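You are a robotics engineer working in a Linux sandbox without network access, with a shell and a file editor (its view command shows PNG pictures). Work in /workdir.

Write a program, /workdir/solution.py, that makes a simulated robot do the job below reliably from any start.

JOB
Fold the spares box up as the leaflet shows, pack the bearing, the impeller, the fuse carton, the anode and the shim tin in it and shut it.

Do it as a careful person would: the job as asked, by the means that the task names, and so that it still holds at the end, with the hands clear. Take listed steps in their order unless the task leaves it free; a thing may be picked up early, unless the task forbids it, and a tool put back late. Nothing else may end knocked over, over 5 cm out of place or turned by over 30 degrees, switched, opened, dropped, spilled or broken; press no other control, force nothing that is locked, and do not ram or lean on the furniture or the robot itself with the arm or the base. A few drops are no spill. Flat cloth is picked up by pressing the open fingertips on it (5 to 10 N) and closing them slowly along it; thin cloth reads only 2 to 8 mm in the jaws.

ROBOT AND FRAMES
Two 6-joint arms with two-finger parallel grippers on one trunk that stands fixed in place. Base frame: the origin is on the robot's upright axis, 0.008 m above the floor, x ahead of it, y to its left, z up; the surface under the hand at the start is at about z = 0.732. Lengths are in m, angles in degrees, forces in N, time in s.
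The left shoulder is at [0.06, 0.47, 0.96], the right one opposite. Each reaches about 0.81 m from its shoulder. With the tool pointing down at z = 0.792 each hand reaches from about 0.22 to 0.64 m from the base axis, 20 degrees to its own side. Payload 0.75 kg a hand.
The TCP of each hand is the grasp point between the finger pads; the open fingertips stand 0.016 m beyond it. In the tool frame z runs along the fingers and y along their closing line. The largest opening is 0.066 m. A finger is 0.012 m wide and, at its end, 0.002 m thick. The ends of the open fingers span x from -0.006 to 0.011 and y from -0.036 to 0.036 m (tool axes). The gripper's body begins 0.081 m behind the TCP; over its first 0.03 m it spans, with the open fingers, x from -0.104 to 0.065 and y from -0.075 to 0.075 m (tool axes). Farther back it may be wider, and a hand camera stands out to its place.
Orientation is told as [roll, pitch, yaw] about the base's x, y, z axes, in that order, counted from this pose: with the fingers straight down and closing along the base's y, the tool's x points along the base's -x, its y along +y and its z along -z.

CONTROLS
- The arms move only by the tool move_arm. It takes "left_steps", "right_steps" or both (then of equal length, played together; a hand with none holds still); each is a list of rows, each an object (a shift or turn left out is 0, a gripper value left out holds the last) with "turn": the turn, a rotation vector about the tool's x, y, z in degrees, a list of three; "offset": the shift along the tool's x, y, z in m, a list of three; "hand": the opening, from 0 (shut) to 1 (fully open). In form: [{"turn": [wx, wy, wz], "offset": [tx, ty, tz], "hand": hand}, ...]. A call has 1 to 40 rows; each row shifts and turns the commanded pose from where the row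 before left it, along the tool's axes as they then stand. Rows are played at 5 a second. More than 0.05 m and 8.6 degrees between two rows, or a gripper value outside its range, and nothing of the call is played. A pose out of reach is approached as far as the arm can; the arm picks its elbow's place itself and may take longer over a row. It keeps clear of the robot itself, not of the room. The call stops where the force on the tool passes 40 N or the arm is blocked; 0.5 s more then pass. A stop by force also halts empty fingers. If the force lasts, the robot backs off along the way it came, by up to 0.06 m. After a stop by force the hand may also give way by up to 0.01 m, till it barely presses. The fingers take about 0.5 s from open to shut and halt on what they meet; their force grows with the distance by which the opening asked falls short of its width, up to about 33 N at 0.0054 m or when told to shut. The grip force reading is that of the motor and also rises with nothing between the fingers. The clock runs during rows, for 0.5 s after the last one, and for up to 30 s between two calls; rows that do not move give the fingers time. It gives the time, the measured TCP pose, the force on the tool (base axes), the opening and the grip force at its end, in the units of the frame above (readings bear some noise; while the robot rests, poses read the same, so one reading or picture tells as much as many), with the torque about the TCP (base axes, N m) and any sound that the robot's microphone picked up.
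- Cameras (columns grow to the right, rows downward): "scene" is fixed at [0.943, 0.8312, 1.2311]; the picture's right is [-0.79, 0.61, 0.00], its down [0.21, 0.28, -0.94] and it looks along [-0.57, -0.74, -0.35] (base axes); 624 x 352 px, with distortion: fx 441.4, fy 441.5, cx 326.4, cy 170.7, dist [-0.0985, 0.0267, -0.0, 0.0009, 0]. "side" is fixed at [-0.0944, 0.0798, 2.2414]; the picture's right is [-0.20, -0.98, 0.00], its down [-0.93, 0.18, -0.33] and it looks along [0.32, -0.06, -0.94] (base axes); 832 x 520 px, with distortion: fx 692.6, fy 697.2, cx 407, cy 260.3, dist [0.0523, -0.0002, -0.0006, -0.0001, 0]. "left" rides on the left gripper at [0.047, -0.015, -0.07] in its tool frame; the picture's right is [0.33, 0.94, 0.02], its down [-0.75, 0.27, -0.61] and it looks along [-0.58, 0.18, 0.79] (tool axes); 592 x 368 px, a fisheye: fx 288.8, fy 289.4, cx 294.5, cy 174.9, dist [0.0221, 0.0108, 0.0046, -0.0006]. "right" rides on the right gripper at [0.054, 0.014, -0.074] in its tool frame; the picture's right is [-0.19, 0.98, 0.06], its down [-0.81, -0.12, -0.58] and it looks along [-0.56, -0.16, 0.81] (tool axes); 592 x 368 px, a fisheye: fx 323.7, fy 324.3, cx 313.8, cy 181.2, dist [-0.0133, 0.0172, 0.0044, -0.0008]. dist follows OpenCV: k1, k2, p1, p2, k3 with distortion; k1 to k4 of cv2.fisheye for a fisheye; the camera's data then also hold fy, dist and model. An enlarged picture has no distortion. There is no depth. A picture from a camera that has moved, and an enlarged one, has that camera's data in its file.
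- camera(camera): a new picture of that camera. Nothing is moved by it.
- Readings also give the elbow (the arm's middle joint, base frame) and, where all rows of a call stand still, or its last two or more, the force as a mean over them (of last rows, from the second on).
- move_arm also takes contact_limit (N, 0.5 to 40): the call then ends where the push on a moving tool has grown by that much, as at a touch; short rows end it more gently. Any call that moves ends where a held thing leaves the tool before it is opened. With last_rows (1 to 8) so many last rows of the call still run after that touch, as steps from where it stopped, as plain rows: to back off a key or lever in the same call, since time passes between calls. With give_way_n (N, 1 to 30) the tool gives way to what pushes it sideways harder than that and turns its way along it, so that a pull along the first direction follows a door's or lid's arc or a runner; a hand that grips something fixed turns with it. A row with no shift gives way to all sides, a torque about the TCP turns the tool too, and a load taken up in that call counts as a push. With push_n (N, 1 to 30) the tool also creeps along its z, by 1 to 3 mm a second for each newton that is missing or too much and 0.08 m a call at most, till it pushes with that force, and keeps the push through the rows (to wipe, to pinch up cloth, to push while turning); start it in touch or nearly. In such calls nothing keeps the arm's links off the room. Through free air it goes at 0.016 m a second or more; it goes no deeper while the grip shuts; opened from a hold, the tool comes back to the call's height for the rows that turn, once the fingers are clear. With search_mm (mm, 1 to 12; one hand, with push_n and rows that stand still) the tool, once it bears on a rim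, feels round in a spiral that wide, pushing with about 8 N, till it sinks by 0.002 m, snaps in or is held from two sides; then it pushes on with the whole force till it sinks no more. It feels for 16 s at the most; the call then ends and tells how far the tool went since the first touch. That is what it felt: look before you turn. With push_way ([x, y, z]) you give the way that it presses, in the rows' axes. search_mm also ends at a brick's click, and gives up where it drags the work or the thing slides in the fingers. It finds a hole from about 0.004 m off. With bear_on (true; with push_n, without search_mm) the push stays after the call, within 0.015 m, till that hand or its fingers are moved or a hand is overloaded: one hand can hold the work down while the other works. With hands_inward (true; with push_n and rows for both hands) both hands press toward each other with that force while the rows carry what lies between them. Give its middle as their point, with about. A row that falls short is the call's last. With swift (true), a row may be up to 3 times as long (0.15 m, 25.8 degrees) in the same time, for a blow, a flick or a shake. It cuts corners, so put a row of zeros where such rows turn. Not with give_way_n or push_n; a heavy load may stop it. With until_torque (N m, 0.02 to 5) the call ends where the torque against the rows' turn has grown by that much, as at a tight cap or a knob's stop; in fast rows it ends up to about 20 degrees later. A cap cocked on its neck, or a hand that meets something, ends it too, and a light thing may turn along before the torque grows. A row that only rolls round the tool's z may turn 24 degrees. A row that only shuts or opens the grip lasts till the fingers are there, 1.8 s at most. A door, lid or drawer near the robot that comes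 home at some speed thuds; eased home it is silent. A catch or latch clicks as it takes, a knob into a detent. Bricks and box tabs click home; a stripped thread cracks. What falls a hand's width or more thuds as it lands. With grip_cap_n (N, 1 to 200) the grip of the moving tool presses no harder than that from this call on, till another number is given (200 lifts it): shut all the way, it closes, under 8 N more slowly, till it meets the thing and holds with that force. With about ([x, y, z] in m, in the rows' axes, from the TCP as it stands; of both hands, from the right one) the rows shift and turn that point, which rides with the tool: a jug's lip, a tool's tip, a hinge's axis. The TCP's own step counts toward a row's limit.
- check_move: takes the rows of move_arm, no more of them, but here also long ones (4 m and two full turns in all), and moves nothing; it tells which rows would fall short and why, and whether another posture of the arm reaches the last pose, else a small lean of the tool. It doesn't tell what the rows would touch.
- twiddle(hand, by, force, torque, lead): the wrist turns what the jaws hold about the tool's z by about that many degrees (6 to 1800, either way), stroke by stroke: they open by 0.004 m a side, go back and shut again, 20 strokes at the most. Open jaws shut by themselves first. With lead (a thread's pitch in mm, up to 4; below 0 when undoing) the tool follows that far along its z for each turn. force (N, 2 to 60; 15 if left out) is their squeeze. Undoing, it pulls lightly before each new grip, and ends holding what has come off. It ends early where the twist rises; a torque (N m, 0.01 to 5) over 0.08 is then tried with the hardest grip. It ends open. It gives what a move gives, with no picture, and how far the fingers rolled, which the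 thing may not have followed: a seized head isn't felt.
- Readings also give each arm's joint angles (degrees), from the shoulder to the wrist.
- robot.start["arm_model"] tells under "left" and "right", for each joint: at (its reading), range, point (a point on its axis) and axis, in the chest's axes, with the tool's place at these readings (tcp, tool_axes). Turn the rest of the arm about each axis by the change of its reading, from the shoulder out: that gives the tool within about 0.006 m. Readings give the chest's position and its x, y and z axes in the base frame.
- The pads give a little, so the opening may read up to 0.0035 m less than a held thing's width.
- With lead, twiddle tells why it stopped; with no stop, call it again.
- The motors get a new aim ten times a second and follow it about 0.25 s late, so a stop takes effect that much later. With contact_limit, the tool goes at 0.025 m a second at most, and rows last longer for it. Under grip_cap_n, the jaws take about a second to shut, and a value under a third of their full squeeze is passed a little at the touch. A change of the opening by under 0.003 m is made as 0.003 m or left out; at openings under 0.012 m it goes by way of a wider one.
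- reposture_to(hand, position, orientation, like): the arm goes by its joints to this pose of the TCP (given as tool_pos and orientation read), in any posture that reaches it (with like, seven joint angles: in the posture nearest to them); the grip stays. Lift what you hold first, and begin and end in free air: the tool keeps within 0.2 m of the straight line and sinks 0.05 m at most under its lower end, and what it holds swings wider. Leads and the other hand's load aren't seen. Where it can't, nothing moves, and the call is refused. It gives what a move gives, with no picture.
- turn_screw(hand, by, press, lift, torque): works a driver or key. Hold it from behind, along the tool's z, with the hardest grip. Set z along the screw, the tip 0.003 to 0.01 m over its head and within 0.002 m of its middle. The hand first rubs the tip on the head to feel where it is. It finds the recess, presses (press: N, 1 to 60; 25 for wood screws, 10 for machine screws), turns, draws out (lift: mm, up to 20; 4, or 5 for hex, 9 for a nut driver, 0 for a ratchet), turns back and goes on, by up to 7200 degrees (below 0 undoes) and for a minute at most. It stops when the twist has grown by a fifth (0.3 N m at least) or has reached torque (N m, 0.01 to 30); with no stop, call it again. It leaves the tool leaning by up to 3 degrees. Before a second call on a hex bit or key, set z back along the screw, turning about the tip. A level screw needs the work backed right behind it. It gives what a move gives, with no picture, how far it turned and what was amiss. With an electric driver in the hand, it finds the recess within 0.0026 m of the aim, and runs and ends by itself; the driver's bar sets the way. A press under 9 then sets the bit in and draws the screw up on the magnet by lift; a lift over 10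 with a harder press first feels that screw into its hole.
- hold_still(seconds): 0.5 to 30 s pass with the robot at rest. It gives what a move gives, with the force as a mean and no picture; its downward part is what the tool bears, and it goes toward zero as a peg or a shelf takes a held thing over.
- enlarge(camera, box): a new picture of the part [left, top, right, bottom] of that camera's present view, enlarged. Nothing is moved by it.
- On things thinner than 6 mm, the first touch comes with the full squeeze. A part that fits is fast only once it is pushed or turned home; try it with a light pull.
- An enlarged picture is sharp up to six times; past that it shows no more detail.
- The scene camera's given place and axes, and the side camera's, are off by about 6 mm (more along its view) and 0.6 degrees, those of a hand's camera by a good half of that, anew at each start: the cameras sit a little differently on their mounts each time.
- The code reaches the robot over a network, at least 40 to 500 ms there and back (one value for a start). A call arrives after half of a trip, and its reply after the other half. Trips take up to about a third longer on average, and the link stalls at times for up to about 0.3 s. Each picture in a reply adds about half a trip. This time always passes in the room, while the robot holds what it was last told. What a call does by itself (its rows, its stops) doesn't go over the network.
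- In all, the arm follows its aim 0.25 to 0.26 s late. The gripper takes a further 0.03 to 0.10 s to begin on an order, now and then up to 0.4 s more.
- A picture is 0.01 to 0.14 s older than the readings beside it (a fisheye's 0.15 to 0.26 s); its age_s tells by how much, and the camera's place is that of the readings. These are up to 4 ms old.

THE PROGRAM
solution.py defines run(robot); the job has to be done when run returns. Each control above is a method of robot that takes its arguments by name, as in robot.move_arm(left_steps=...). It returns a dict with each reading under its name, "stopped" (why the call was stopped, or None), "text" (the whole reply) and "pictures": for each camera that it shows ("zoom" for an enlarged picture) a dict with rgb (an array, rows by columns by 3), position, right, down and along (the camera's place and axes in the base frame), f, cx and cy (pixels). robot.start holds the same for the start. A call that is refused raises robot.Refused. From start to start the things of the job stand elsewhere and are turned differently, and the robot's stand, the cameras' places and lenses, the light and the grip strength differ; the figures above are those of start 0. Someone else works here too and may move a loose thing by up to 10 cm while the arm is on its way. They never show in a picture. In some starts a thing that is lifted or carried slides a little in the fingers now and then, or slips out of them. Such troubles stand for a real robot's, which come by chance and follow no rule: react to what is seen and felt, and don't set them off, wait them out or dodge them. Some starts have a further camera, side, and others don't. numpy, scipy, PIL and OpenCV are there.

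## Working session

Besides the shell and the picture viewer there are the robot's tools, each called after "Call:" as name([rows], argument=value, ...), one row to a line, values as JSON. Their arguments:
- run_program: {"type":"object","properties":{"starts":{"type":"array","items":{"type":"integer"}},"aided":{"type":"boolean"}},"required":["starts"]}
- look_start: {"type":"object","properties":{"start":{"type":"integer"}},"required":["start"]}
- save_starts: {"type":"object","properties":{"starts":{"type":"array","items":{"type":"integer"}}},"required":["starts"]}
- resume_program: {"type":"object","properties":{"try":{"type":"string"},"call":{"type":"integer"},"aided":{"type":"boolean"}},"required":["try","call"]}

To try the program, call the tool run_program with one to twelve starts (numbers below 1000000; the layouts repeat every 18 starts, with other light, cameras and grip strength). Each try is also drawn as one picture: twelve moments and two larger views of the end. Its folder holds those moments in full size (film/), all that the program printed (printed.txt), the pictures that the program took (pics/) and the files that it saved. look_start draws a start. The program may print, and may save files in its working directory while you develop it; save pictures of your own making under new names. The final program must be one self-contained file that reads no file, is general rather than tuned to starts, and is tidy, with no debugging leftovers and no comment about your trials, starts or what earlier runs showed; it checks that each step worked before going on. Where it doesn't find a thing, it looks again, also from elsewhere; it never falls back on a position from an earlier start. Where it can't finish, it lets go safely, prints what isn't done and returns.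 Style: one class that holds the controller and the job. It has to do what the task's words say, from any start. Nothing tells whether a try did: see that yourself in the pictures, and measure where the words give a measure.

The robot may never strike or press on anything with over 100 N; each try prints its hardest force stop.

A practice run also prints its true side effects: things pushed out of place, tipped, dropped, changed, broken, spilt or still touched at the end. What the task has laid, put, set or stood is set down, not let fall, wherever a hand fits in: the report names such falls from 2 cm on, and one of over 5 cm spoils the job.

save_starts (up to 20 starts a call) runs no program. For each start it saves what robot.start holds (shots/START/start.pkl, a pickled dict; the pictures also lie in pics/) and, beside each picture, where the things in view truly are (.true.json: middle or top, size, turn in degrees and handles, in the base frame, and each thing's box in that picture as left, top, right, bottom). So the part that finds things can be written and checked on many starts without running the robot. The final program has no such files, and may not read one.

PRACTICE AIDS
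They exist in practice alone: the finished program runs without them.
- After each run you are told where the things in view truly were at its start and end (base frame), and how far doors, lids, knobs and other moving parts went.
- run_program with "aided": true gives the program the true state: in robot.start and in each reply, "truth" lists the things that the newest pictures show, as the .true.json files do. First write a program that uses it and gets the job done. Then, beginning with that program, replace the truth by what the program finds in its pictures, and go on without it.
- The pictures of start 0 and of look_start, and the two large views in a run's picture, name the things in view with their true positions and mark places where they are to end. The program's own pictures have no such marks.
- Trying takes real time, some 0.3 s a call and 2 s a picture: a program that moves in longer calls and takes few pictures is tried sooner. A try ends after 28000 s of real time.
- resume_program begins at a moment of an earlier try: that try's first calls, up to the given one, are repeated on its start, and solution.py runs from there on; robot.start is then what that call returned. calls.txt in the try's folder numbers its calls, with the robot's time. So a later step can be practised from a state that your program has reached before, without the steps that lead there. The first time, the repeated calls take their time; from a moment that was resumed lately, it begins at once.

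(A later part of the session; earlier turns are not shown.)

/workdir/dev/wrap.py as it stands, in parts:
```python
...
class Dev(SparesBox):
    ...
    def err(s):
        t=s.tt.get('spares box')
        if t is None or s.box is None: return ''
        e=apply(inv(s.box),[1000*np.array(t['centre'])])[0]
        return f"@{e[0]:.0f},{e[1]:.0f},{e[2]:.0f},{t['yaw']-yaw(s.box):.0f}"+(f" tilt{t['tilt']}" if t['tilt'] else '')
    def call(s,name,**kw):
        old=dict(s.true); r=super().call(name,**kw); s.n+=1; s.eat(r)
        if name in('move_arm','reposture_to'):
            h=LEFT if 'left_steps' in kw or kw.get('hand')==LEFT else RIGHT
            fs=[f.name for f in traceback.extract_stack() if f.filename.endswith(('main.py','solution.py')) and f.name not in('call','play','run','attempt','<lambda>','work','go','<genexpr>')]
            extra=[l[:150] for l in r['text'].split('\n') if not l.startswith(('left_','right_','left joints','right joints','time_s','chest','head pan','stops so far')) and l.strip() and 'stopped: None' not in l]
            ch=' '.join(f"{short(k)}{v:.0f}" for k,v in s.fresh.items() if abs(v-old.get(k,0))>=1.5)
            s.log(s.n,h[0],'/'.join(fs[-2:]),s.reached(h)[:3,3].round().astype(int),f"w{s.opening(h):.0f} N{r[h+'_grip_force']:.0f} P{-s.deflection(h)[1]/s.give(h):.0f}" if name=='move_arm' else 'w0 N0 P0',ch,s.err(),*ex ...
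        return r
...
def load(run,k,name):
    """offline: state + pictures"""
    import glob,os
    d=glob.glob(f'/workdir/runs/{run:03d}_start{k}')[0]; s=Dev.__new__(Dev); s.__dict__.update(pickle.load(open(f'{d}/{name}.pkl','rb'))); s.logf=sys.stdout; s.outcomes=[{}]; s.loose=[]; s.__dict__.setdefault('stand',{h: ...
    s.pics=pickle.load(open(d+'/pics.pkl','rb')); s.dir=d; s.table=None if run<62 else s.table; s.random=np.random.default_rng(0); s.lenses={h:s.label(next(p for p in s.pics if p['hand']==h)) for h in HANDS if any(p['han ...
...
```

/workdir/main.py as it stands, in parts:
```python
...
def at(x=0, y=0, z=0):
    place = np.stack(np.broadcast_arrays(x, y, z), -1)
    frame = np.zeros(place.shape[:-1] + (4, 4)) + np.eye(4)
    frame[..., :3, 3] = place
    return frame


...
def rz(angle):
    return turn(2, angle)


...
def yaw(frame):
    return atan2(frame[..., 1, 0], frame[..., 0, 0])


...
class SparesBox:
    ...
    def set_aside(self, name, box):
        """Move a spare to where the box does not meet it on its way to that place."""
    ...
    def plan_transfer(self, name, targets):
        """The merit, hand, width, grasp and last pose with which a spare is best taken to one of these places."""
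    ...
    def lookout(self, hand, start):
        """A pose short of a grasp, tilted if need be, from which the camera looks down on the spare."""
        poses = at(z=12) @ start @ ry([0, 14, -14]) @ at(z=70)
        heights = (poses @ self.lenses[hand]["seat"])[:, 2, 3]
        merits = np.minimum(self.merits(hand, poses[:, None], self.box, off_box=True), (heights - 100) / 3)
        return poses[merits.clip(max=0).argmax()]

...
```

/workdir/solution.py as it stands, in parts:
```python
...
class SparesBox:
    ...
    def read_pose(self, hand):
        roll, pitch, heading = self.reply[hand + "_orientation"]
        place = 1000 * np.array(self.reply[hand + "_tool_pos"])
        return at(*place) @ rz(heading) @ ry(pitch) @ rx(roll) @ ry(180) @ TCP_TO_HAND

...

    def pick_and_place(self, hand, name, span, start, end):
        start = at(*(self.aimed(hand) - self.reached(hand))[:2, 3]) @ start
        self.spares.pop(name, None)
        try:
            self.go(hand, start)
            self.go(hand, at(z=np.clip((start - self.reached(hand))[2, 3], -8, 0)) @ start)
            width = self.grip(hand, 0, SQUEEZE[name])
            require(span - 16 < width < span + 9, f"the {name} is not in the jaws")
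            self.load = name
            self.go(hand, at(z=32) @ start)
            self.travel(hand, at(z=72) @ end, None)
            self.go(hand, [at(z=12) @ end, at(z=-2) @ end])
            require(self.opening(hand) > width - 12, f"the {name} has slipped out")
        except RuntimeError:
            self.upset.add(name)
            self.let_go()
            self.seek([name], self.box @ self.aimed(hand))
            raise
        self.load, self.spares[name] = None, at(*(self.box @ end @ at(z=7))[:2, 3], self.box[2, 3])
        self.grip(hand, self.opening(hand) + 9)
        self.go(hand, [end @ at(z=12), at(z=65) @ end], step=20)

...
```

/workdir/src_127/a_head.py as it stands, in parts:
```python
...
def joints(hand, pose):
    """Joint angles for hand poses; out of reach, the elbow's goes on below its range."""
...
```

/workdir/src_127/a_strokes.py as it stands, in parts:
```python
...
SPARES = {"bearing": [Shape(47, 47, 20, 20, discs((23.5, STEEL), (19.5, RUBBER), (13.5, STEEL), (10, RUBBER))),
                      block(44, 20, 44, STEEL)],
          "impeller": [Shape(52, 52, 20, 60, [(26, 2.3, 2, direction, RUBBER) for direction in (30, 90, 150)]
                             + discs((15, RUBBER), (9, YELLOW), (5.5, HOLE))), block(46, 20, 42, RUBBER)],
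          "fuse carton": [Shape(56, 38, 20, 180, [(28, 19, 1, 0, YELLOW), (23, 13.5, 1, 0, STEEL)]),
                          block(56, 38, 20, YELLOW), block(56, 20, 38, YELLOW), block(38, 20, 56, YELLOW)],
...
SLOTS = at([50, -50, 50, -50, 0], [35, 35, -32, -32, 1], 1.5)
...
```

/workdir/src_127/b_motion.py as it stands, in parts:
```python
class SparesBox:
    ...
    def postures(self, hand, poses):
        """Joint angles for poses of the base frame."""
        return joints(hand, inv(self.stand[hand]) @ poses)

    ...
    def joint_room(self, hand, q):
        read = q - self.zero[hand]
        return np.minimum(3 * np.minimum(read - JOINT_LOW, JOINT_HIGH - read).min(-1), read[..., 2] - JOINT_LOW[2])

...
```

View /tmp/m.png

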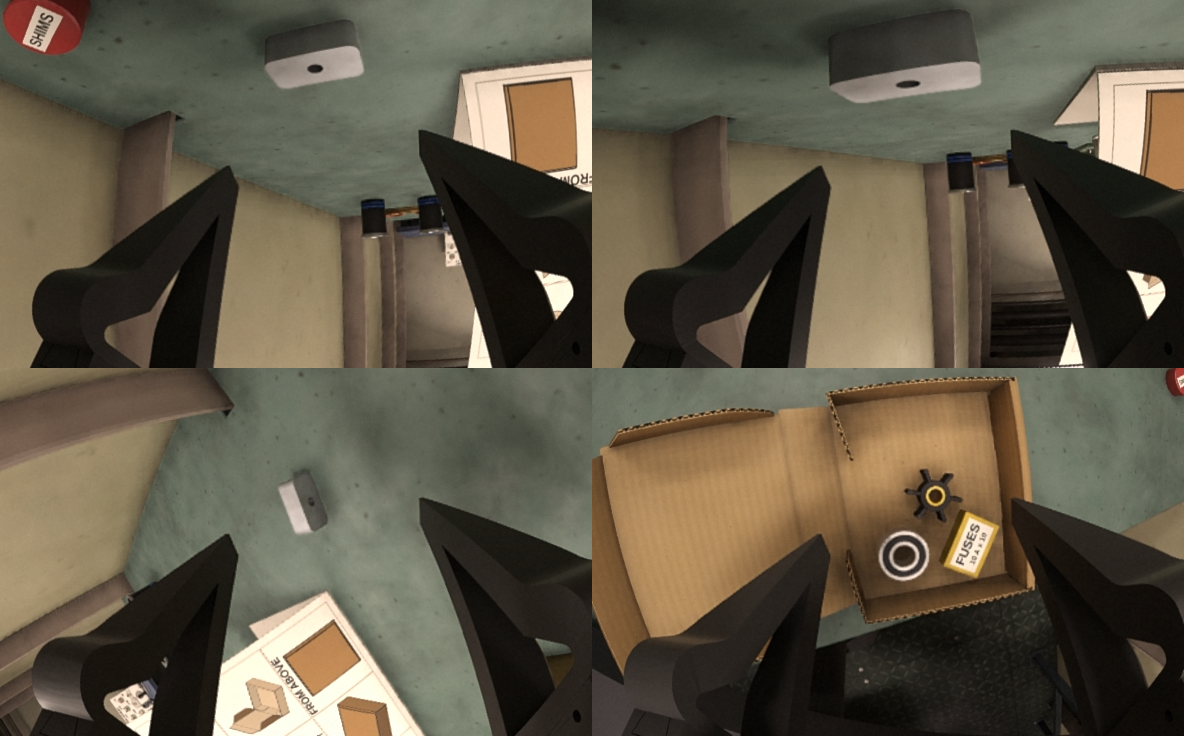

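```bash
cd /workdir && python3 - <<'E'
s=open('dev/wrap.py').read()
a="ch,s.err(),*extra)"
b="ch,s.err(),'F',np.round(r[h+'_force']).astype(int),f\"e{joints(h,s.read_pose(h))[2]:.0f}\",*extra)"
assert a in s; open('dev/wrap.py','w').write(s.replace(a,b))
E
sed -n 115,122p src/a_head.py; sed -n 251,275p src/a_strokes.py; cp dev/full.py solution.py; python3 -c "import solution"
```

```text
SHOULDER = {LEFT: (60, 470, 960), RIGHT: (60, -470, 960)}
UPPER_ARM, FOREARM, WRIST_TO_TCP = (59.55, 0, 300), 300, 199.74
JOINT_SIGN = {LEFT: np.array([-1, 1, 1, -1, 1, -1]), RIGHT: np.ones(6)}
# The lower bounds of elbow and wrist keep the arm off its singular postures.
JOINT_LOW, JOINT_HIGH = np.array([-170, -100, 24, -170, 12, -170]), np.array([170, 64, 162, 170, 123, 170])
UTMOST = -22  # margin to those bounds beyond which a pose is not even tried
TCP_TO_HAND = at(4, 0, 16) @ ry(180)
SPARES = {"bearing": [Shape(47, 47, 20, 20, discs((23.5, STEEL), (19.5, RUBBER), (13.5, STEEL), (10, RUBBER))),
                      block(44, 20, 44, STEEL)],
          "impeller": [Shape(52, 52, 20, 60, [(26, 2.3, 2, direction, RUBBER) for direction in (30, 90, 150)]
                             + discs((15, RUBBER), (9, YELLOW), (5.5, HOLE))), block(46, 20, 42, RUBBER)],
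          "fuse carton": [Shape(56, 38, 20, 180, [(28, 19, 1, 0, YELLOW), (23, 13.5, 1, 0, STEEL)]),
                          block(56, 38, 20, YELLOW), block(56, 20, 38, YELLOW), block(38, 20, 56, YELLOW)],
          "anode": [Shape(52, 30, 20, 180, [(26, 15, 5, 0, STEEL)] + discs((4, HOLE))),
                    block(50, 20, 30, STEEL), block(30, 20, 50, STEEL)],
          "shim tin": [Shape(44, 44, 20, 20, discs((22, RED)) + [(17.5, 7.5, 1, 0, STEEL)]),
                       Shape(44, 44, 20, 20, discs((22, RED))), block(41, 20, 41, RED)]}
LYING, HEADROOM = 20, 40  # the height of a spare that lies flat, and the tallest that one may stand in the box
SQUEEZE = {"bearing": 25, "impeller": 10, "fuse carton": 5, "anode": 25, "shim tin": 14}
SLOTS = at([50, -50, 50, -50, 0], [35, 35, -32, -32, 1], 1.5)
PITCHES = np.array([0, 12, -12, 24, -24, 35, -35, 45, -45, 53, -53])
COMPASS = rz(np.arange(0, 360, 15))


def in_box(places):
    return (np.abs(places[..., :2, 3]) < (85, 70)).all(-1)


def is_near(points, place):
    return place is not None and norm(points[..., :2] - place[:2, 3]) < 20
```

Call:
run_program(starts=[500006], aided=true)

```text
start 500006: the program ran to its end; ended at 1999 s after 686 calls; force stops 1, the hardest at 40 N; side effects: none; picture: runs/129_start500006/film.png
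truly, at the start (base frame, m): spares box middle [0.464, -0.074, 0.751], turned 30.0 degrees; bearing middle [0.558, 0.352, 0.76], turned 147.0 degrees; spares box inside top [0.463, -0.072, 0.752], turned 30.0 degrees; impeller middle [0.29, 0.448, 0.76], turned 40.0 degrees; fuse carton middle [0.607, -0.324, 0.759], turned -31.0 degrees; anode middle [0.777, -0.229, 0.759], turned -60.0 degrees; shim tin middle [0.742, -0.372, 0.759], turned 136.0 degrees; spares box lid middle [0.361, 0.106, 0.751], turned to 0.0 degrees (shut 90.0, open 0.0); spares box right lid wing middle [0.456, 0.164, 0.751], turned to 0.0 degrees (shut 90.0, open 0.0); spares box lid flap middle [0.313, 0.19, 0.751], turned to 0.0 degrees (shut 90.0, open 0.0); spares box back wall middle [0.411, 0.018, 0.751], turned to -0.0 degrees (shut 90.0, open 0.0); spares box right back ear middle [0.517, 0.078, 0.751], turned to 0.0 degrees (shut 90.0, open 0.0); spares box left lid wing middle [0.263, 0.054, 0.751], turned to 0.0 degrees (shut 90.0, open 0.0); spares box left back ear middle [0.306, -0.042, 0.751], turned to 0.0 degrees (shut 90.0, open 0.0); spares box right side middle [0.569, -0.014, 0.751], turned to 0.0 degrees (shut 90.0, open 0.0); spares box left side middle [0.358, -0.134, 0.751], turned to 0.0 degrees (shut 90.0, open 0.0)
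truly, at the end (base frame, m): spares box middle [0.45, -0.058, 0.751], turned 27.0 degrees; bearing middle [0.388, -0.048, 0.763], turned 167.0 degrees; spares box inside top [0.449, -0.057, 0.752], turned 27.0 degrees; impeller middle [0.45, -0.057, 0.763], turned -124.0 degrees; fuse carton middle [0.42, -0.105, 0.762], turned -2.0 degrees; anode middle [0.513, -0.064, 0.762], turned -17.0 degrees; shim tin middle [0.478, -0.003, 0.762], turned -121.0 degrees; spares box left front ear middle [0.424, -0.159, 0.776], turned to 89.6 degrees (shut 90.0, open 0.0); spares box left side middle [0.363, -0.102, 0.776], turned to 89.2 degrees (shut 90.0, open 0.0); spares box wall top middle [0.485, -0.129, 0.8], turned to 89.0 degrees (shut 90.0, open 0.0); spares box left lid wing middle [0.366, -0.096, 0.781], turned to 92.5 degrees (shut 90.0, open 0.0); spares box front wall middle [0.486, -0.132, 0.776], turned to 89.4 degrees (shut 90.0, open 0.0); spares box lid flap middle [0.481, -0.121, 0.779], turned to 86.9 degrees (shut 90.0, open 0.0); spares box inner wall middle [0.483, -0.125, 0.776], turned to 90.2 degrees (shut 90.0, open 0.0); spares box lid middle [0.447, -0.052, 0.8], turned to 92.7 degrees (shut 90.0, open 0.0)
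truly, parts that move: spares box lid turns from 90 (shut) to 0 (open) degrees: 0 at the start, -1.7 to 92.7 on the way, 92.7 at the end; spares box right lid wing turns from 90 (shut) to 0 (open) degrees: 0 at the start, 0 to 172 on the way, 92.3 at the end; spares box lid flap turns from 90 (shut) to 0 (open) degrees: 0 at the start, -41.6 to 102.6 on the way, 86.9 at the end; spares box back wall turns from 90 (shut) to 0 (open) degrees: -0 at the start, -0.7 to 90.9 on the way, 87.4 at the end; spares box right back ear turns from 90 (shut) to 0 (open) degrees: 0 at the start, -11.7 to 172 on the way, 89.4 at the end; spares box left lid wing turns from 90 (shut) to 0 (open) degrees: 0 at the start, 0 to 172 on the way, 92.5 at the end; spares box left back ear turns from 90 (shut) to 0 (open) degrees: 0 at the start, -27.9 to 172 on the way, 89.4 at the end; spares box right side turns from 90 (shut) to 0 (open) degrees: 0 at the start, 0 to 140.2 on the way, 89.3 at the end
16 stopped in row 4 (right hand): the force on t
DONE
```

```bash
cd /workdir && cp solution_127.py solution.py && sed -n '/MARK s15/,/MARK s17/p' runs/129_start500006/log.txt | grep -v "^DET" | sed 's/ @[-0-9,]* / /; s/pick_and_place/pp/' | cut -c1-130 | head -48
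```

```text
MARK s15 563 t=1622 real=1456
564 r approach/travel [ 191 -282   79] w66 N0 P0  F [-23  -8   3] e49
566 r transfer/approach [ 231 -285   40] w66 N0 P3  F [-23  -6   5] e47
568 r transfer/pp [ 233 -285   13] w66 N0 P2  F [-23  -7   6] e45
569 r transfer/pp [ 233 -285   13] w66 N0 P2  F [-24  -7   8] e45
570 r pp/grip [ 235 -284   13] w52 N22 P0  F [-28  -8   6] e44
571 r transfer/pp [ 231 -284   37] w52 N23 P-2  F [ 28   8 -11] e46
572 r pp/travel [ 222 -281   42] w52 N22 P-284  F [-3  0  0] e44 stopped in row 4 (right hand): the force on the tool passed its l
573 l let_go/grip [ 62 487 258] w66 N0 P15  F [ 6 -2 -1] e117
574 r pp/let_go [ 224 -281   44] w52 N22 P31  F [14  4 -1] e44 stopped in row 2 (right hand): the force on the tool changed by as 
575 r let_go/grip [ 227 -281   49] w66 N0 P0  F [-13  -6  -2] e43
576 r let_go/rise [ 229 -281   98] w66 N0 P11  F [ 1  0 -7] e44
577 r travel/anchor [ 228 -281   97] w0 N0 P0  F [-15  -6  -2] e44
578 r view/travel [ 114 -257  147] w66 N0 P-1  F [24  8 -1] e55
SEEK True 1 ['shim tin', 'anode']
FAIL 16 stopped in row 4 (right hand): the force on the tool passed its limit at 40 N (the readings are from after the stop); the 
581 r view/travel [ 40  19 165] w66 N0 P2  F [12 11 -1] e58
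583 r view/travel [-76  22 166] w66 N0 P2  F [11 14 -1] e77
585 r view/travel [-35 -70 170] w66 N0 P-1  F [-15 -11  -4] e69
586 LOOK q0.96 1s [0 0 0] nbe98/84
587 r approach/travel [ 161 -302   79] w66 N0 P-2  F [-20  -3   3] e60
589 r transfer/approach [ 201 -295   39] w56 N0 P0  F [-17  -2   8] e57
591 r transfer/pp [ 203 -296   13] w56 N0 P-1  F [-16  -3   8] e56
592 r transfer/pp [ 203 -297   13] w56 N0 P-1  F [-17  -3   9] e56
593 r pp/grip [ 204 -298   14] w30 N23 P-2  F [-6 -1  4] e55
594 r transfer/pp [ 200 -296   37] w30 N23 P-5  F [ 19   4 -12] e57
595 r pp/travel [ 49 -32 138] w30 N24 P-3  F [-3 -6  0] e66
596 r pp/travel [ 49 -31  86] w30 N24 P-3  F [2 4 2] e67
597 r transfer/pp [ 51 -30  17] w30 N23 P1  F [-10 -16   7] e66
598 r pp/grip [ 52 -29  17] w38 N0 P1  F [-6 -8  5] e66
599 r transfer/pp [ 51 -32  83] w38 N0 P0  F [-1 -3 -6] e67
600 r view/travel [ 43  14 209] w66 N0 P1  F [-2 -1 -7] e61
602 r view/travel [-81  22 196] w66 N0 P1  F [13 14  1] e72
604 r view/travel [ -7 -61 151] w66 N0 P-0  F [-22  -6   3] e56
605 LOOK q0.96 1s [0 0 0] nbe98/84
MARK s16 605 t=1722 real=1546
606 r approach/travel [ 122 -377   82] w66 N0 P1  F [ 0  2 -5] e54
608 r transfer/approach [ 149 -403   34] w66 N0 P1  F [-20  -6   6] e53
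610 r transfer/pp [ 149 -404    8] w66 N0 P2  F [-20  -6   7] e52
611 r transfer/pp [ 150 -405    8] w66 N0 P2  F [-21  -7   6] e52
612 r pp/grip [ 151 -405    8] w43 N12 P-0  F [-17  -5   6] e52
613 r transfer/pp [ 148 -406   38] w43 N11 P-0  F [ 22   7 -10] e53
614 r pp/travel [51 41 79] w43 N12 P-0  F [3 2 2] e86
615 r transfer/pp [53 42 12] w43 N11 P4  F [-8 -8  9] e85
616 r pp/grip [53 42 12] w52 N0 P4  F [-1 -1 -1] e86
617 r transfer/pp [53 40 75] w52 N0 P2  F [-3 -2 -7] e86
618 r travel/anchor [53 40 76] w0 N0 P0  F [-3 -2 -6] e86
619 r view/travel [ 22  41 186] w66 N0 P-0  F [ -7 -11  -2] e50
```

```bash
cd /workdir && cat > /tmp/t9.py <<'E'
import sys; sys.path.insert(0,'/workdir/dev')
from wrap import *
s=load(129,500006,'s15'); s.tt0=s.tt
class X(Exception): pass
def transfer(name,targets):
    m,hand,span,start,end=s.plan_transfer(name,targets)
    lo=s.lookout(hand,start)
    q=s.postures(hand,s.box@start); ql=s.postures(hand,s.box@lo)
    print(' merit %.0f'%m,hand,span,'q',q-s.zero[hand],'room %.0f'%s.joint_room(hand,q),'| lookout',ql-s.zero[hand],'%.0f'%s.joint_room(hand,ql))
s.transfer=transfer
print(s.spares['anode'][:3,3],yaw(s.spares['anode']),(s.corr@at(777,-229,751))[:3,3])
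for k,(x,y,a) in [(0,(777,-229,-60)),(1,(783,-223,-72)),(0,(783,-223,-72)),(2,(783,-223,-72)),(1,(783,-223,-85)),(1,(783,-223,-40)),(1,(783,-223,0)),(1,(783,-223,40)),(1,(800,-240,-72)),(0,(815,-240,-72))]:
    s.shapes['anode']=SPARES['anode'][k]; p=s.corr@at(x,y,0)@rz(a); p[2,3]=s.box[2,3]-1.5; s.spares['anode']=p
    print(k,x,y,a,'box merit %.0f'%s.plan_transfer('anode',SLOTS[:1])[0],end='')
    s.set_aside('anode',s.box)
E
python3 /tmp/t9.py 2>&1 | tail -14; sed -n '/def margins/,/def choose(/p' src/b_motion.py; sed -n '/def postures/,/^    def /p' src/b_motion.py; grep -n -A6 "^def grasp" src/a_strokes.py
```

```text
[ 771.1 -232.4  751.4] 119.99999999999999 [ 772.1 -232.9  751. ]
0 777 -229 -60 box merit -64 merit -58 right 52 q [18.8 69.3 42.5  2.5 13.1 -8.1] room -16 | lookout [19.6 56.1 48.6 -3.3 34.2 -2.2] 24
1 783 -223 -72 box merit -86 merit -80 right 50 q [19.7 72.4 35.9 -5.5 17.1  7.3] room -25 | lookout [19.8 59.1 42.3 -3.1 37.9  5.1] 15
0 783 -223 -72 box merit -86 merit -80 right 52 q [19.7 72.4 35.9 -5.5 17.1  7.3] room -25 | lookout [19.8 59.1 42.3 -3.1 37.9  5.1] 15
2 783 -223 -72 box merit -86 merit -80 right 30 q [19.7 72.4 35.9 -5.5 17.1  7.3] room -25 | lookout [19.8 59.1 42.3 -3.1 37.9  5.1] 15
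1 783 -223 -85 box merit -91 merit -85 right 50 q [ 20.6  72.4  36.2 -15.3  17.   24.9] room -25 | lookout [20.  58.6 43.8 -4.1 36.6 14.2] 16
1 783 -223 -40 box merit -94 merit -88 right 50 q [ 18.6  71.7  38.5   9.9  13.9 -22.4] room -23 | lookout [19.9 57.  47.7 -3.7 32.6 -8.9] 21
1 783 -223 0 box merit -77 merit -70 right 20 q [19.1 71.6 38.7  0.7 13.5 11.8] room -23 | lookout [17.8 57.3 47.2  5.8 33.2  6.4] 20
1 783 -223 40 box merit -77 merit -70 right 20 q [ 19.1  71.6  38.7   2.2  13.5 -13.4] room -23 | lookout [20.6 57.2 47.5 -6.7 32.9 -4.4] 21
1 800 -240 -72 box merit -140 merit -134 right 50 q [17.7 78.7 23.1 -0.6 23.7  1.5] room -44 | lookout [17.7 63.6 33.5 -1.1 42.3  1.9] 1
0 815 -240 -72 box merit -1718 merit -2889 left 52 q [ -44.2   78.6 -222.3    3.3   91.2  -61.6] room -739 | lookout [ -47.7   74.4 -203.5   15.9   89.3  -64.6] -682
    def margins(self, hand, paths, boxes, opening=JAWS, **context):
        """Least margin of each path (choices, poses) with the box at each place."""
        q = self.postures(hand, boxes[..., None, None, :, :] @ paths)
        wraps = np.abs(np.diff(q, axis=-2)).max((-1, -2), initial=0) > 150
        return np.minimum(self.room(hand, q, opening, **context).min(-1), 25) - 100 * wraps

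    def merits(self, hand, paths, boxes, opening=JAWS, **context):
        return self.margins(hand, paths, boxes, opening, **context) - np.linspace(0, 5, len(paths))

    def choose(self, hand, paths, opening=JAWS):
    def postures(self, hand, poses):
        """Joint angles for poses of the base frame."""
        return joints(hand, inv(self.stand[hand]) @ poses)

    def reached(self, hand):
304:def grasp(heading, pitch, roll=0):
305-    """Hand pose in the frame of a spare, whose origin lies under its middle, with x along its length.
306-
307-    At the flattest pitch, which serves the edge of the arm's reach, the fingertips keep higher and end at the middle.
308-    """
309-    height, depth = (15, 0) if abs(pitch) > 45 else (12, 7 - np.abs(roll) / 2.5)
310-    return at(z=height) @ rz(heading) @ ry(pitch) @ rx(roll) @ at(z=-depth)
```

```bash
cd /workdir && ls && cmp solution.py solution_127.py && wc -l src/*.py && cat src/b_motion.py
```

```text
__pycache__
build.py
dev
keep
main.py
main_092.py
pics
runs
shots
solution.py
solution_073.py
solution_092.py
solution_095.py
solution_103.py
solution_105.py
solution_109.py
solution_115.py
solution_123.py
solution_127.py
src
src_092
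src_095
src_103
src_105
src_109
src_115
src_123
src_127
start0
   386 src/a_head.py
   312 src/a_strokes.py
   257 src/b_motion.py
   246 src/c_see.py
   175 src/d_look.py
   695 src/e_job.py
  2071 total
class SparesBox:
    """The controller and the job. A step that goes wrong raises RuntimeError."""

    def __init__(self, robot):
        self.robot, self.reply = robot, robot.start
        self.aim, self.sent = {}, {}  # joint angles meant, and joint angles commanded for them
        self.way = {hand: np.zeros(6) for hand in HANDS}  # the way each joint moved last
        self.trim = {hand: 0 for hand in HANDS}  # extra shoulder command of a pressing hand
        self.adrift = set(HANDS)  # hands whose commanded pose is known only roughly
        self.zero = {hand: np.zeros(6) for hand in HANDS}  # true joint angles less their readings
        self.mount = {hand: np.eye(4) for hand in HANDS}  # true place of each camera in its given one
        self.stand = {hand: np.eye(4) for hand in HANDS}  # takes each arm from its given place to its true one
        self.lenses, self.colours = {}, {}  # a sample picture of each camera, and the tints it sees
        self.random = np.random.default_rng(0)
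        self.busy = None  # a hand that has to stay where it is, though it neither grips nor presses
        self.box, self.leaflet, self.table, self.spares = None, None, None, {}
        self.shapes, self.upset = {}, set()  # how each spare lies, and those that may have tumbled
        self.packed, self.load = {}, None  # places of spares in the box's frame, and the spare in the jaws
        self.angles, self.loose = dict.fromkeys(PANELS, 0.), []  # fold angles, and the panels that the step may move
        self.surveyed, self.clicked = False, False  # whether the blank has been found, and the tabs have been heard
        self.outcomes = [{}]  # changes of the angles that the arms have to allow for

    # ------------------------------------------------------------ moving

    def call(self, name, **arguments):
        reply = getattr(self.robot, name)(**arguments)
        if "left_tool_pos" in reply:
            self.reply = reply
        self.clicked |= "click" in reply["text"]
        return reply

    def opening(self, hand):
        return 1000 * self.reply[hand + "_opening"]

    def read_pose(self, hand):
        roll, pitch, heading = self.reply[hand + "_orientation"]
        place = 1000 * np.array(self.reply[hand + "_tool_pos"])
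        return at(*place) @ rz(heading) @ ry(pitch) @ rx(roll) @ ry(180) @ TCP_TO_HAND

    def true_joints(self, hand):
        return joints(hand, self.read_pose(hand)) + self.zero[hand]

    def postures(self, hand, poses):
        """Joint angles for poses of the base frame."""
        return joints(hand, inv(self.stand[hand]) @ poses)

    def reached(self, hand):
        return inv(self.box) @ self.stand[hand] @ forward(hand, self.true_joints(hand))

    def aimed(self, hand):
        return inv(self.box) @ self.stand[hand] @ forward(hand, self.aim[hand])

    def command(self, hand, q):
        return q - self.zero[hand] - lag(hand, q, self.way[hand]) + [0, self.trim[hand], 0, 0, 0, 0]

    def anchor(self, hand, q):
        """Give the arm an absolute command in free air, since rows only tell changes."""
        tcp = forward(hand, q) @ inv(TCP_TO_HAND)
        orientation = Rotation.from_matrix((tcp @ ry(180))[:3, :3]).as_euler("xyz", degrees=True)
        self.call("reposture_to", hand=hand, position=(tcp[:3, 3] / 1000).tolist(), orientation=orientation.tolist(),
                  like=np.insert(q * JOINT_SIGN[hand], 2, 0).tolist())
        self.sent[hand], self.way[hand] = q, np.zeros(6)
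        self.aim[hand] = q + self.zero[hand] + lag(hand, q, self.way[hand])
        self.adrift.discard(hand)

    def rows_to(self, hand, command, opening):
        whole = to_vector(inv(forward(hand, self.sent[hand])) @ forward(hand, command))
        count = 1 + int(max(norm(whole[:3]) / 45, norm(whole[3:]) / 8))
        tcps = forward(hand, np.linspace(self.sent[hand], command, count + 1)) @ inv(TCP_TO_HAND)
        self.sent[hand] = command
        grip = {} if opening is None else {"hand": float(np.clip(opening / JAWS, 0, 1))}
        return [{"offset": (v[:3] / 1000).tolist(), "turn": v[3:].tolist(), **grip}
                for v in to_vector(inv(tcps[:-1]) @ tcps[1:])]

    def play(self, hand, path, openings=None, **options):
        """Move through joint angles, a row each, with commands that allow for the joints' lag."""
        waiting = []
        for q, opening in zip(path, np.broadcast_to(openings, len(path))):
            change = q - self.aim[hand]
            way = np.where(np.abs(change) > .01, np.sign(change), self.way[hand])
            if self.trim[hand]:
                way[1] = 1
            reverses = way[1] != self.way[hand][1] and abs(change[1]) > .17
            self.way[hand] = way
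            if reverses:
                waiting.append((self.command(hand, self.aim[hand]), opening))
            waiting.append((self.command(hand, q), opening))
            self.aim[hand] = q
        while waiting:
            rows, owners = [], []
            for index, (command, opening) in enumerate(waiting):
                if len(rows) > 34:
                    break
                rows += self.rows_to(hand, command, opening)
                owners += [index] * (len(rows) - len(owners))
            reply = self.call("move_arm", **{hand + "_steps": rows}, **options)
            stopped = reply["stopped"] or "out of reach" in reply["text"] and f"the {hand} hand does not reach"
            if not stopped:
                waiting = waiting[owners[-1] + 1:]
                continue
            # A stop resets the commands of both hands to where they are.
            for each in HANDS:
                self.sent[each] = joints(each, self.read_pose(each))
                self.adrift.add(each)
            if self.load or "left the tool" not in stopped:
                self.aim[hand], self.trim[hand] = self.true_joints(hand), 0
                raise RuntimeError(stopped)
            self.play(OTHER[hand], [self.aim[OTHER[hand]]])
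            row = next((int(word) for word in stopped.split() if word.isdigit()), 1)
            waiting = waiting[owners[min(max(row, 1), len(owners)) - 1]:]

    def can_follow(self, hand, path):
        return self.joint_room(hand, path).min() > UTMOST and np.abs(np.diff([self.aim[hand], *path], axis=0)).max() < 60

    def go(self, hand, poses, openings=None, step=12, **options):
        """Move in straight lines through poses of the box frame; a list of openings goes with the poses."""
        poses = np.reshape(poses, (-1, 4, 4))
        last, path, marks = self.aimed(hand), [], [0]
        for pose in poses:
            change = to_vector(inv(last) @ pose)
            count = int(max(1, np.ceil(norm(change[:3]) / step - .01), np.ceil(norm(change[3:]) / 6.5)))
            path += [last @ from_vector(change * (i + 1) / count) for i in range(count)]
            marks.append(len(path))
            last = pose
        if np.ndim(openings):
            openings = np.interp(np.arange(len(path)) + 1, marks, np.r_[self.opening(hand), openings])
        path = self.postures(hand, self.box @ np.array(path))
        require(self.can_follow(hand, path), f"the {hand} hand does not reach")
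        self.play(hand, path, openings, **options)

    def grip(self, hand, opening, force=200):
        self.play(hand, [self.aim[hand]], opening, grip_cap_n=force)
        return self.opening(hand)

    def give(self, hand):
        """Degrees by which the shoulder yields to a newton under the fingertips."""
        return norm((forward(hand, self.aim[hand])[:3, 3] - SHOULDER[hand])[:2]) / SHOULDER_STIFFNESS

    def deflection(self, hand):
        """How far each joint is from where it would rest in free air."""
        return joints(hand, self.read_pose(hand)) - self.sent[hand] - lag(hand, self.aim[hand], self.way[hand])

    def set_press(self, hand, force):
        """Press down by the shoulder alone from the next move on; a lower Cartesian aim would drag the card."""
        self.trim[hand] = force * self.give(hand) + .3 if force else 0

    def press(self, hand, force):
        self.set_press(hand, force)
        for _ in range(4):
            self.play(hand, [self.aim[hand]])
            missing = force * self.give(hand) + self.deflection(hand)[1]
            if missing < .17:
                return
            self.trim[hand] += 1.15 * missing
        raise RuntimeError(f"the {hand} hand finds nothing to press on")

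    def rise(self, hand, height, opening=None):
        """Lift the hand to that height: straight up, or else by the shoulder alone."""
        self.set_press(hand, 0)
        lift = height - self.aimed(hand)[2, 3]
        if lift > 8:
            lifts = np.linspace(0, lift, 2 + int(lift / 20))[1:]
            path = self.postures(hand, self.box @ at(z=lifts) @ self.aimed(hand))
            if not self.can_follow(hand, path):
                path = self.aim[hand] - np.outer(lifts, [0, .1, 0, 0, 0, 0])
            self.play(hand, path, opening)

    # ------------------------------------------------------------ planning

    def joint_room(self, hand, q):
        read = q - self.zero[hand]
        return np.minimum(3 * np.minimum(read - JOINT_LOW, JOINT_HIGH - read).min(-1), read[..., 2] - JOINT_LOW[2])

    def scene_distance(self, points):
        """Distance from the leaflet, the stand behind it, and the ribs of the wall at the top's right end."""
        width, height = LEAFLET_SIZE
        local = apply(inv(self.leaflet), points)
        return np.min([beyond(apply(ry(-LEAFLET_LEAN), local), (0, -width / 2, -20), (200, width / 2, height)),
                       beyond(local, *REAR_STAND), local[..., 1] - self.table[0, 1] - RIB_DEPTH], 0)

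    def room(self, hand, q, opening=JAWS, alone=True, off_box=False, loaded=False):
        """Least margin of the arm at these joint angles: to its limits, the robot, the top and what stands there."""
        given, radii = balls(hand, q, opening, loaded)
        centres = apply(self.stand[hand], given)
        height = centres[..., 2] - self.box[2, 3]
        commanded, _ = balls(hand, q - self.zero[hand], opening, loaded)
        gaps = [beyond(centres, *PLATE) - 4, beyond(commanded, *PLATE) - 18,
                np.maximum(norm((commanded - SHOULDER[hand])[..., :2]) - TURRET[0], commanded[..., 2] - TURRET[1]),
                np.where(np.arange(len(radii)) < 8, np.inf, height)]
        if self.leaflet is not None:
            gaps.append(self.scene_distance(centres))
        for place in [*self.spares.values(), *(self.box @ slot for slot in self.packed.values() if off_box)]:
            gaps.append(np.maximum(norm(centres[..., :2] - place[:2, 3]) - 28, height - 21))
        for changes in self.outcomes if off_box else ():
            gaps.append(box_distance(apply(inv(self.box), centres), {**self.angles, **changes}, PIECES[1:]))
        margin = np.minimum((np.min(gaps, 0) - radii).min(-1), self.joint_room(hand, q))
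        return margin if alone else np.minimum(margin, self.gap_to_other(hand, given, radii) - 10)

    def gap_to_other(self, hand, centres, radii):
        others, sizes = balls(OTHER[hand], self.aim[OTHER[hand]], self.opening(OTHER[hand]))
        return ((norm(centres[..., None, :] - others) - sizes).min(-1) - radii).min(-1)

    def margins(self, hand, paths, boxes, opening=JAWS, **context):
        """Least margin of each path (choices, poses) with the box at each place."""
        q = self.postures(hand, boxes[..., None, None, :, :] @ paths)
        wraps = np.abs(np.diff(q, axis=-2)).max((-1, -2), initial=0) > 150
        return np.minimum(self.room(hand, q, opening, **context).min(-1), 25) - 100 * wraps

    def merits(self, hand, paths, boxes, opening=JAWS, **context):
        return self.margins(hand, paths, boxes, opening, **context) - np.linspace(0, 5, len(paths))

    def choose(self, hand, paths, opening=JAWS):
        """The variant of a stroke that leaves the arm the most room; the other hand makes way if it is free."""
        other = OTHER[hand]
        free = not self.trim[other] and self.busy != other and self.opening(other) > 15
        merits = self.merits(hand, paths, self.box, opening, alone=free)
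        require(merits.max() > -10, f"there is no room for the {hand} hand")
        path = paths[merits.argmax()]
        if free and self.gap_to_other(hand, *balls(hand, self.postures(hand, self.box @ path), JAWS)).min() < 45:
            self.park(other)
        return path

    def choose_hand(self, paths):
        hand = max(HANDS[::-1], key=lambda each: self.merits(each, paths, self.box).max())
        return hand, self.choose(hand, paths)

    def best_route(self, hand, start, end, opening):
        """Joint angles of the shortest way through free air: over what is there, or else round it nearer to the shoulder."""
        routes, top, width = [], max(start[2, 3], end[2, 3]), max(opening or 0, self.opening(hand))
        for inward, lift in product(((0, 0), (0, 110), (110, 0), (110, 110)), (0, 25, 55, 95, 145, 200)):
            if any(cost < sum(inward) for cost, _ in routes):
                break
            first, last = (at(*by * unit((SHOULDER[hand] - pose[:3, 3])[:2]), top + lift - pose[2, 3]) @ pose
                           for pose, by in zip((start, end), inward))
            for via in ([first], [last], [first, last], [first, HOME[hand], last]):
                stops = self.postures(hand, np.array([start, *via, end]))
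                path = np.vstack([np.linspace(a, b, 1 + int(np.ceil(norm((b - a) * [2, 2, 1.5, 1, 1, 1]) / 7)))[1:]
                                  for a, b in zip(stops, stops[1:])] + [stops[-1:]])
                margin = self.room(hand, path, width, alone=False, off_box=True, loaded=opening is None)
                margin = np.minimum(margin, forward(hand, path)[:, 2, 3] - self.box[2, 3] - 15)
                routes.append((len(path) + sum(inward) / 2 + (np.maximum(22 - margin, 0) ** 2).sum() / 10, path))
        return min(routes, key=lambda route: route[0])[1]

    def travel(self, hand, pose, opening=JAWS):
        """Go to a pose of the box frame through free air; an opening of None keeps the grip."""
        self.set_press(hand, 0)
        require(self.joint_room(hand, self.postures(hand, self.box @ pose)) > UTMOST, f"the {hand} hand does not reach")
        path = self.best_route(hand, self.box @ self.aimed(hand), self.box @ pose, opening)
        if hand in self.adrift or np.abs(self.deflection(hand) / [.5, 1.3, .9, 1, 1, 1]).max() > 1:
            with suppress(self.robot.Refused):
                self.anchor(hand, self.sent[hand])
        self.play(hand, path, opening)

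    def park(self, hand):
        if norm(forward(hand, self.aim[hand])[:3, 3] - HOME[hand][:3, 3]) > 30:
            self.travel(hand, inv(self.box) @ HOME[hand])
```

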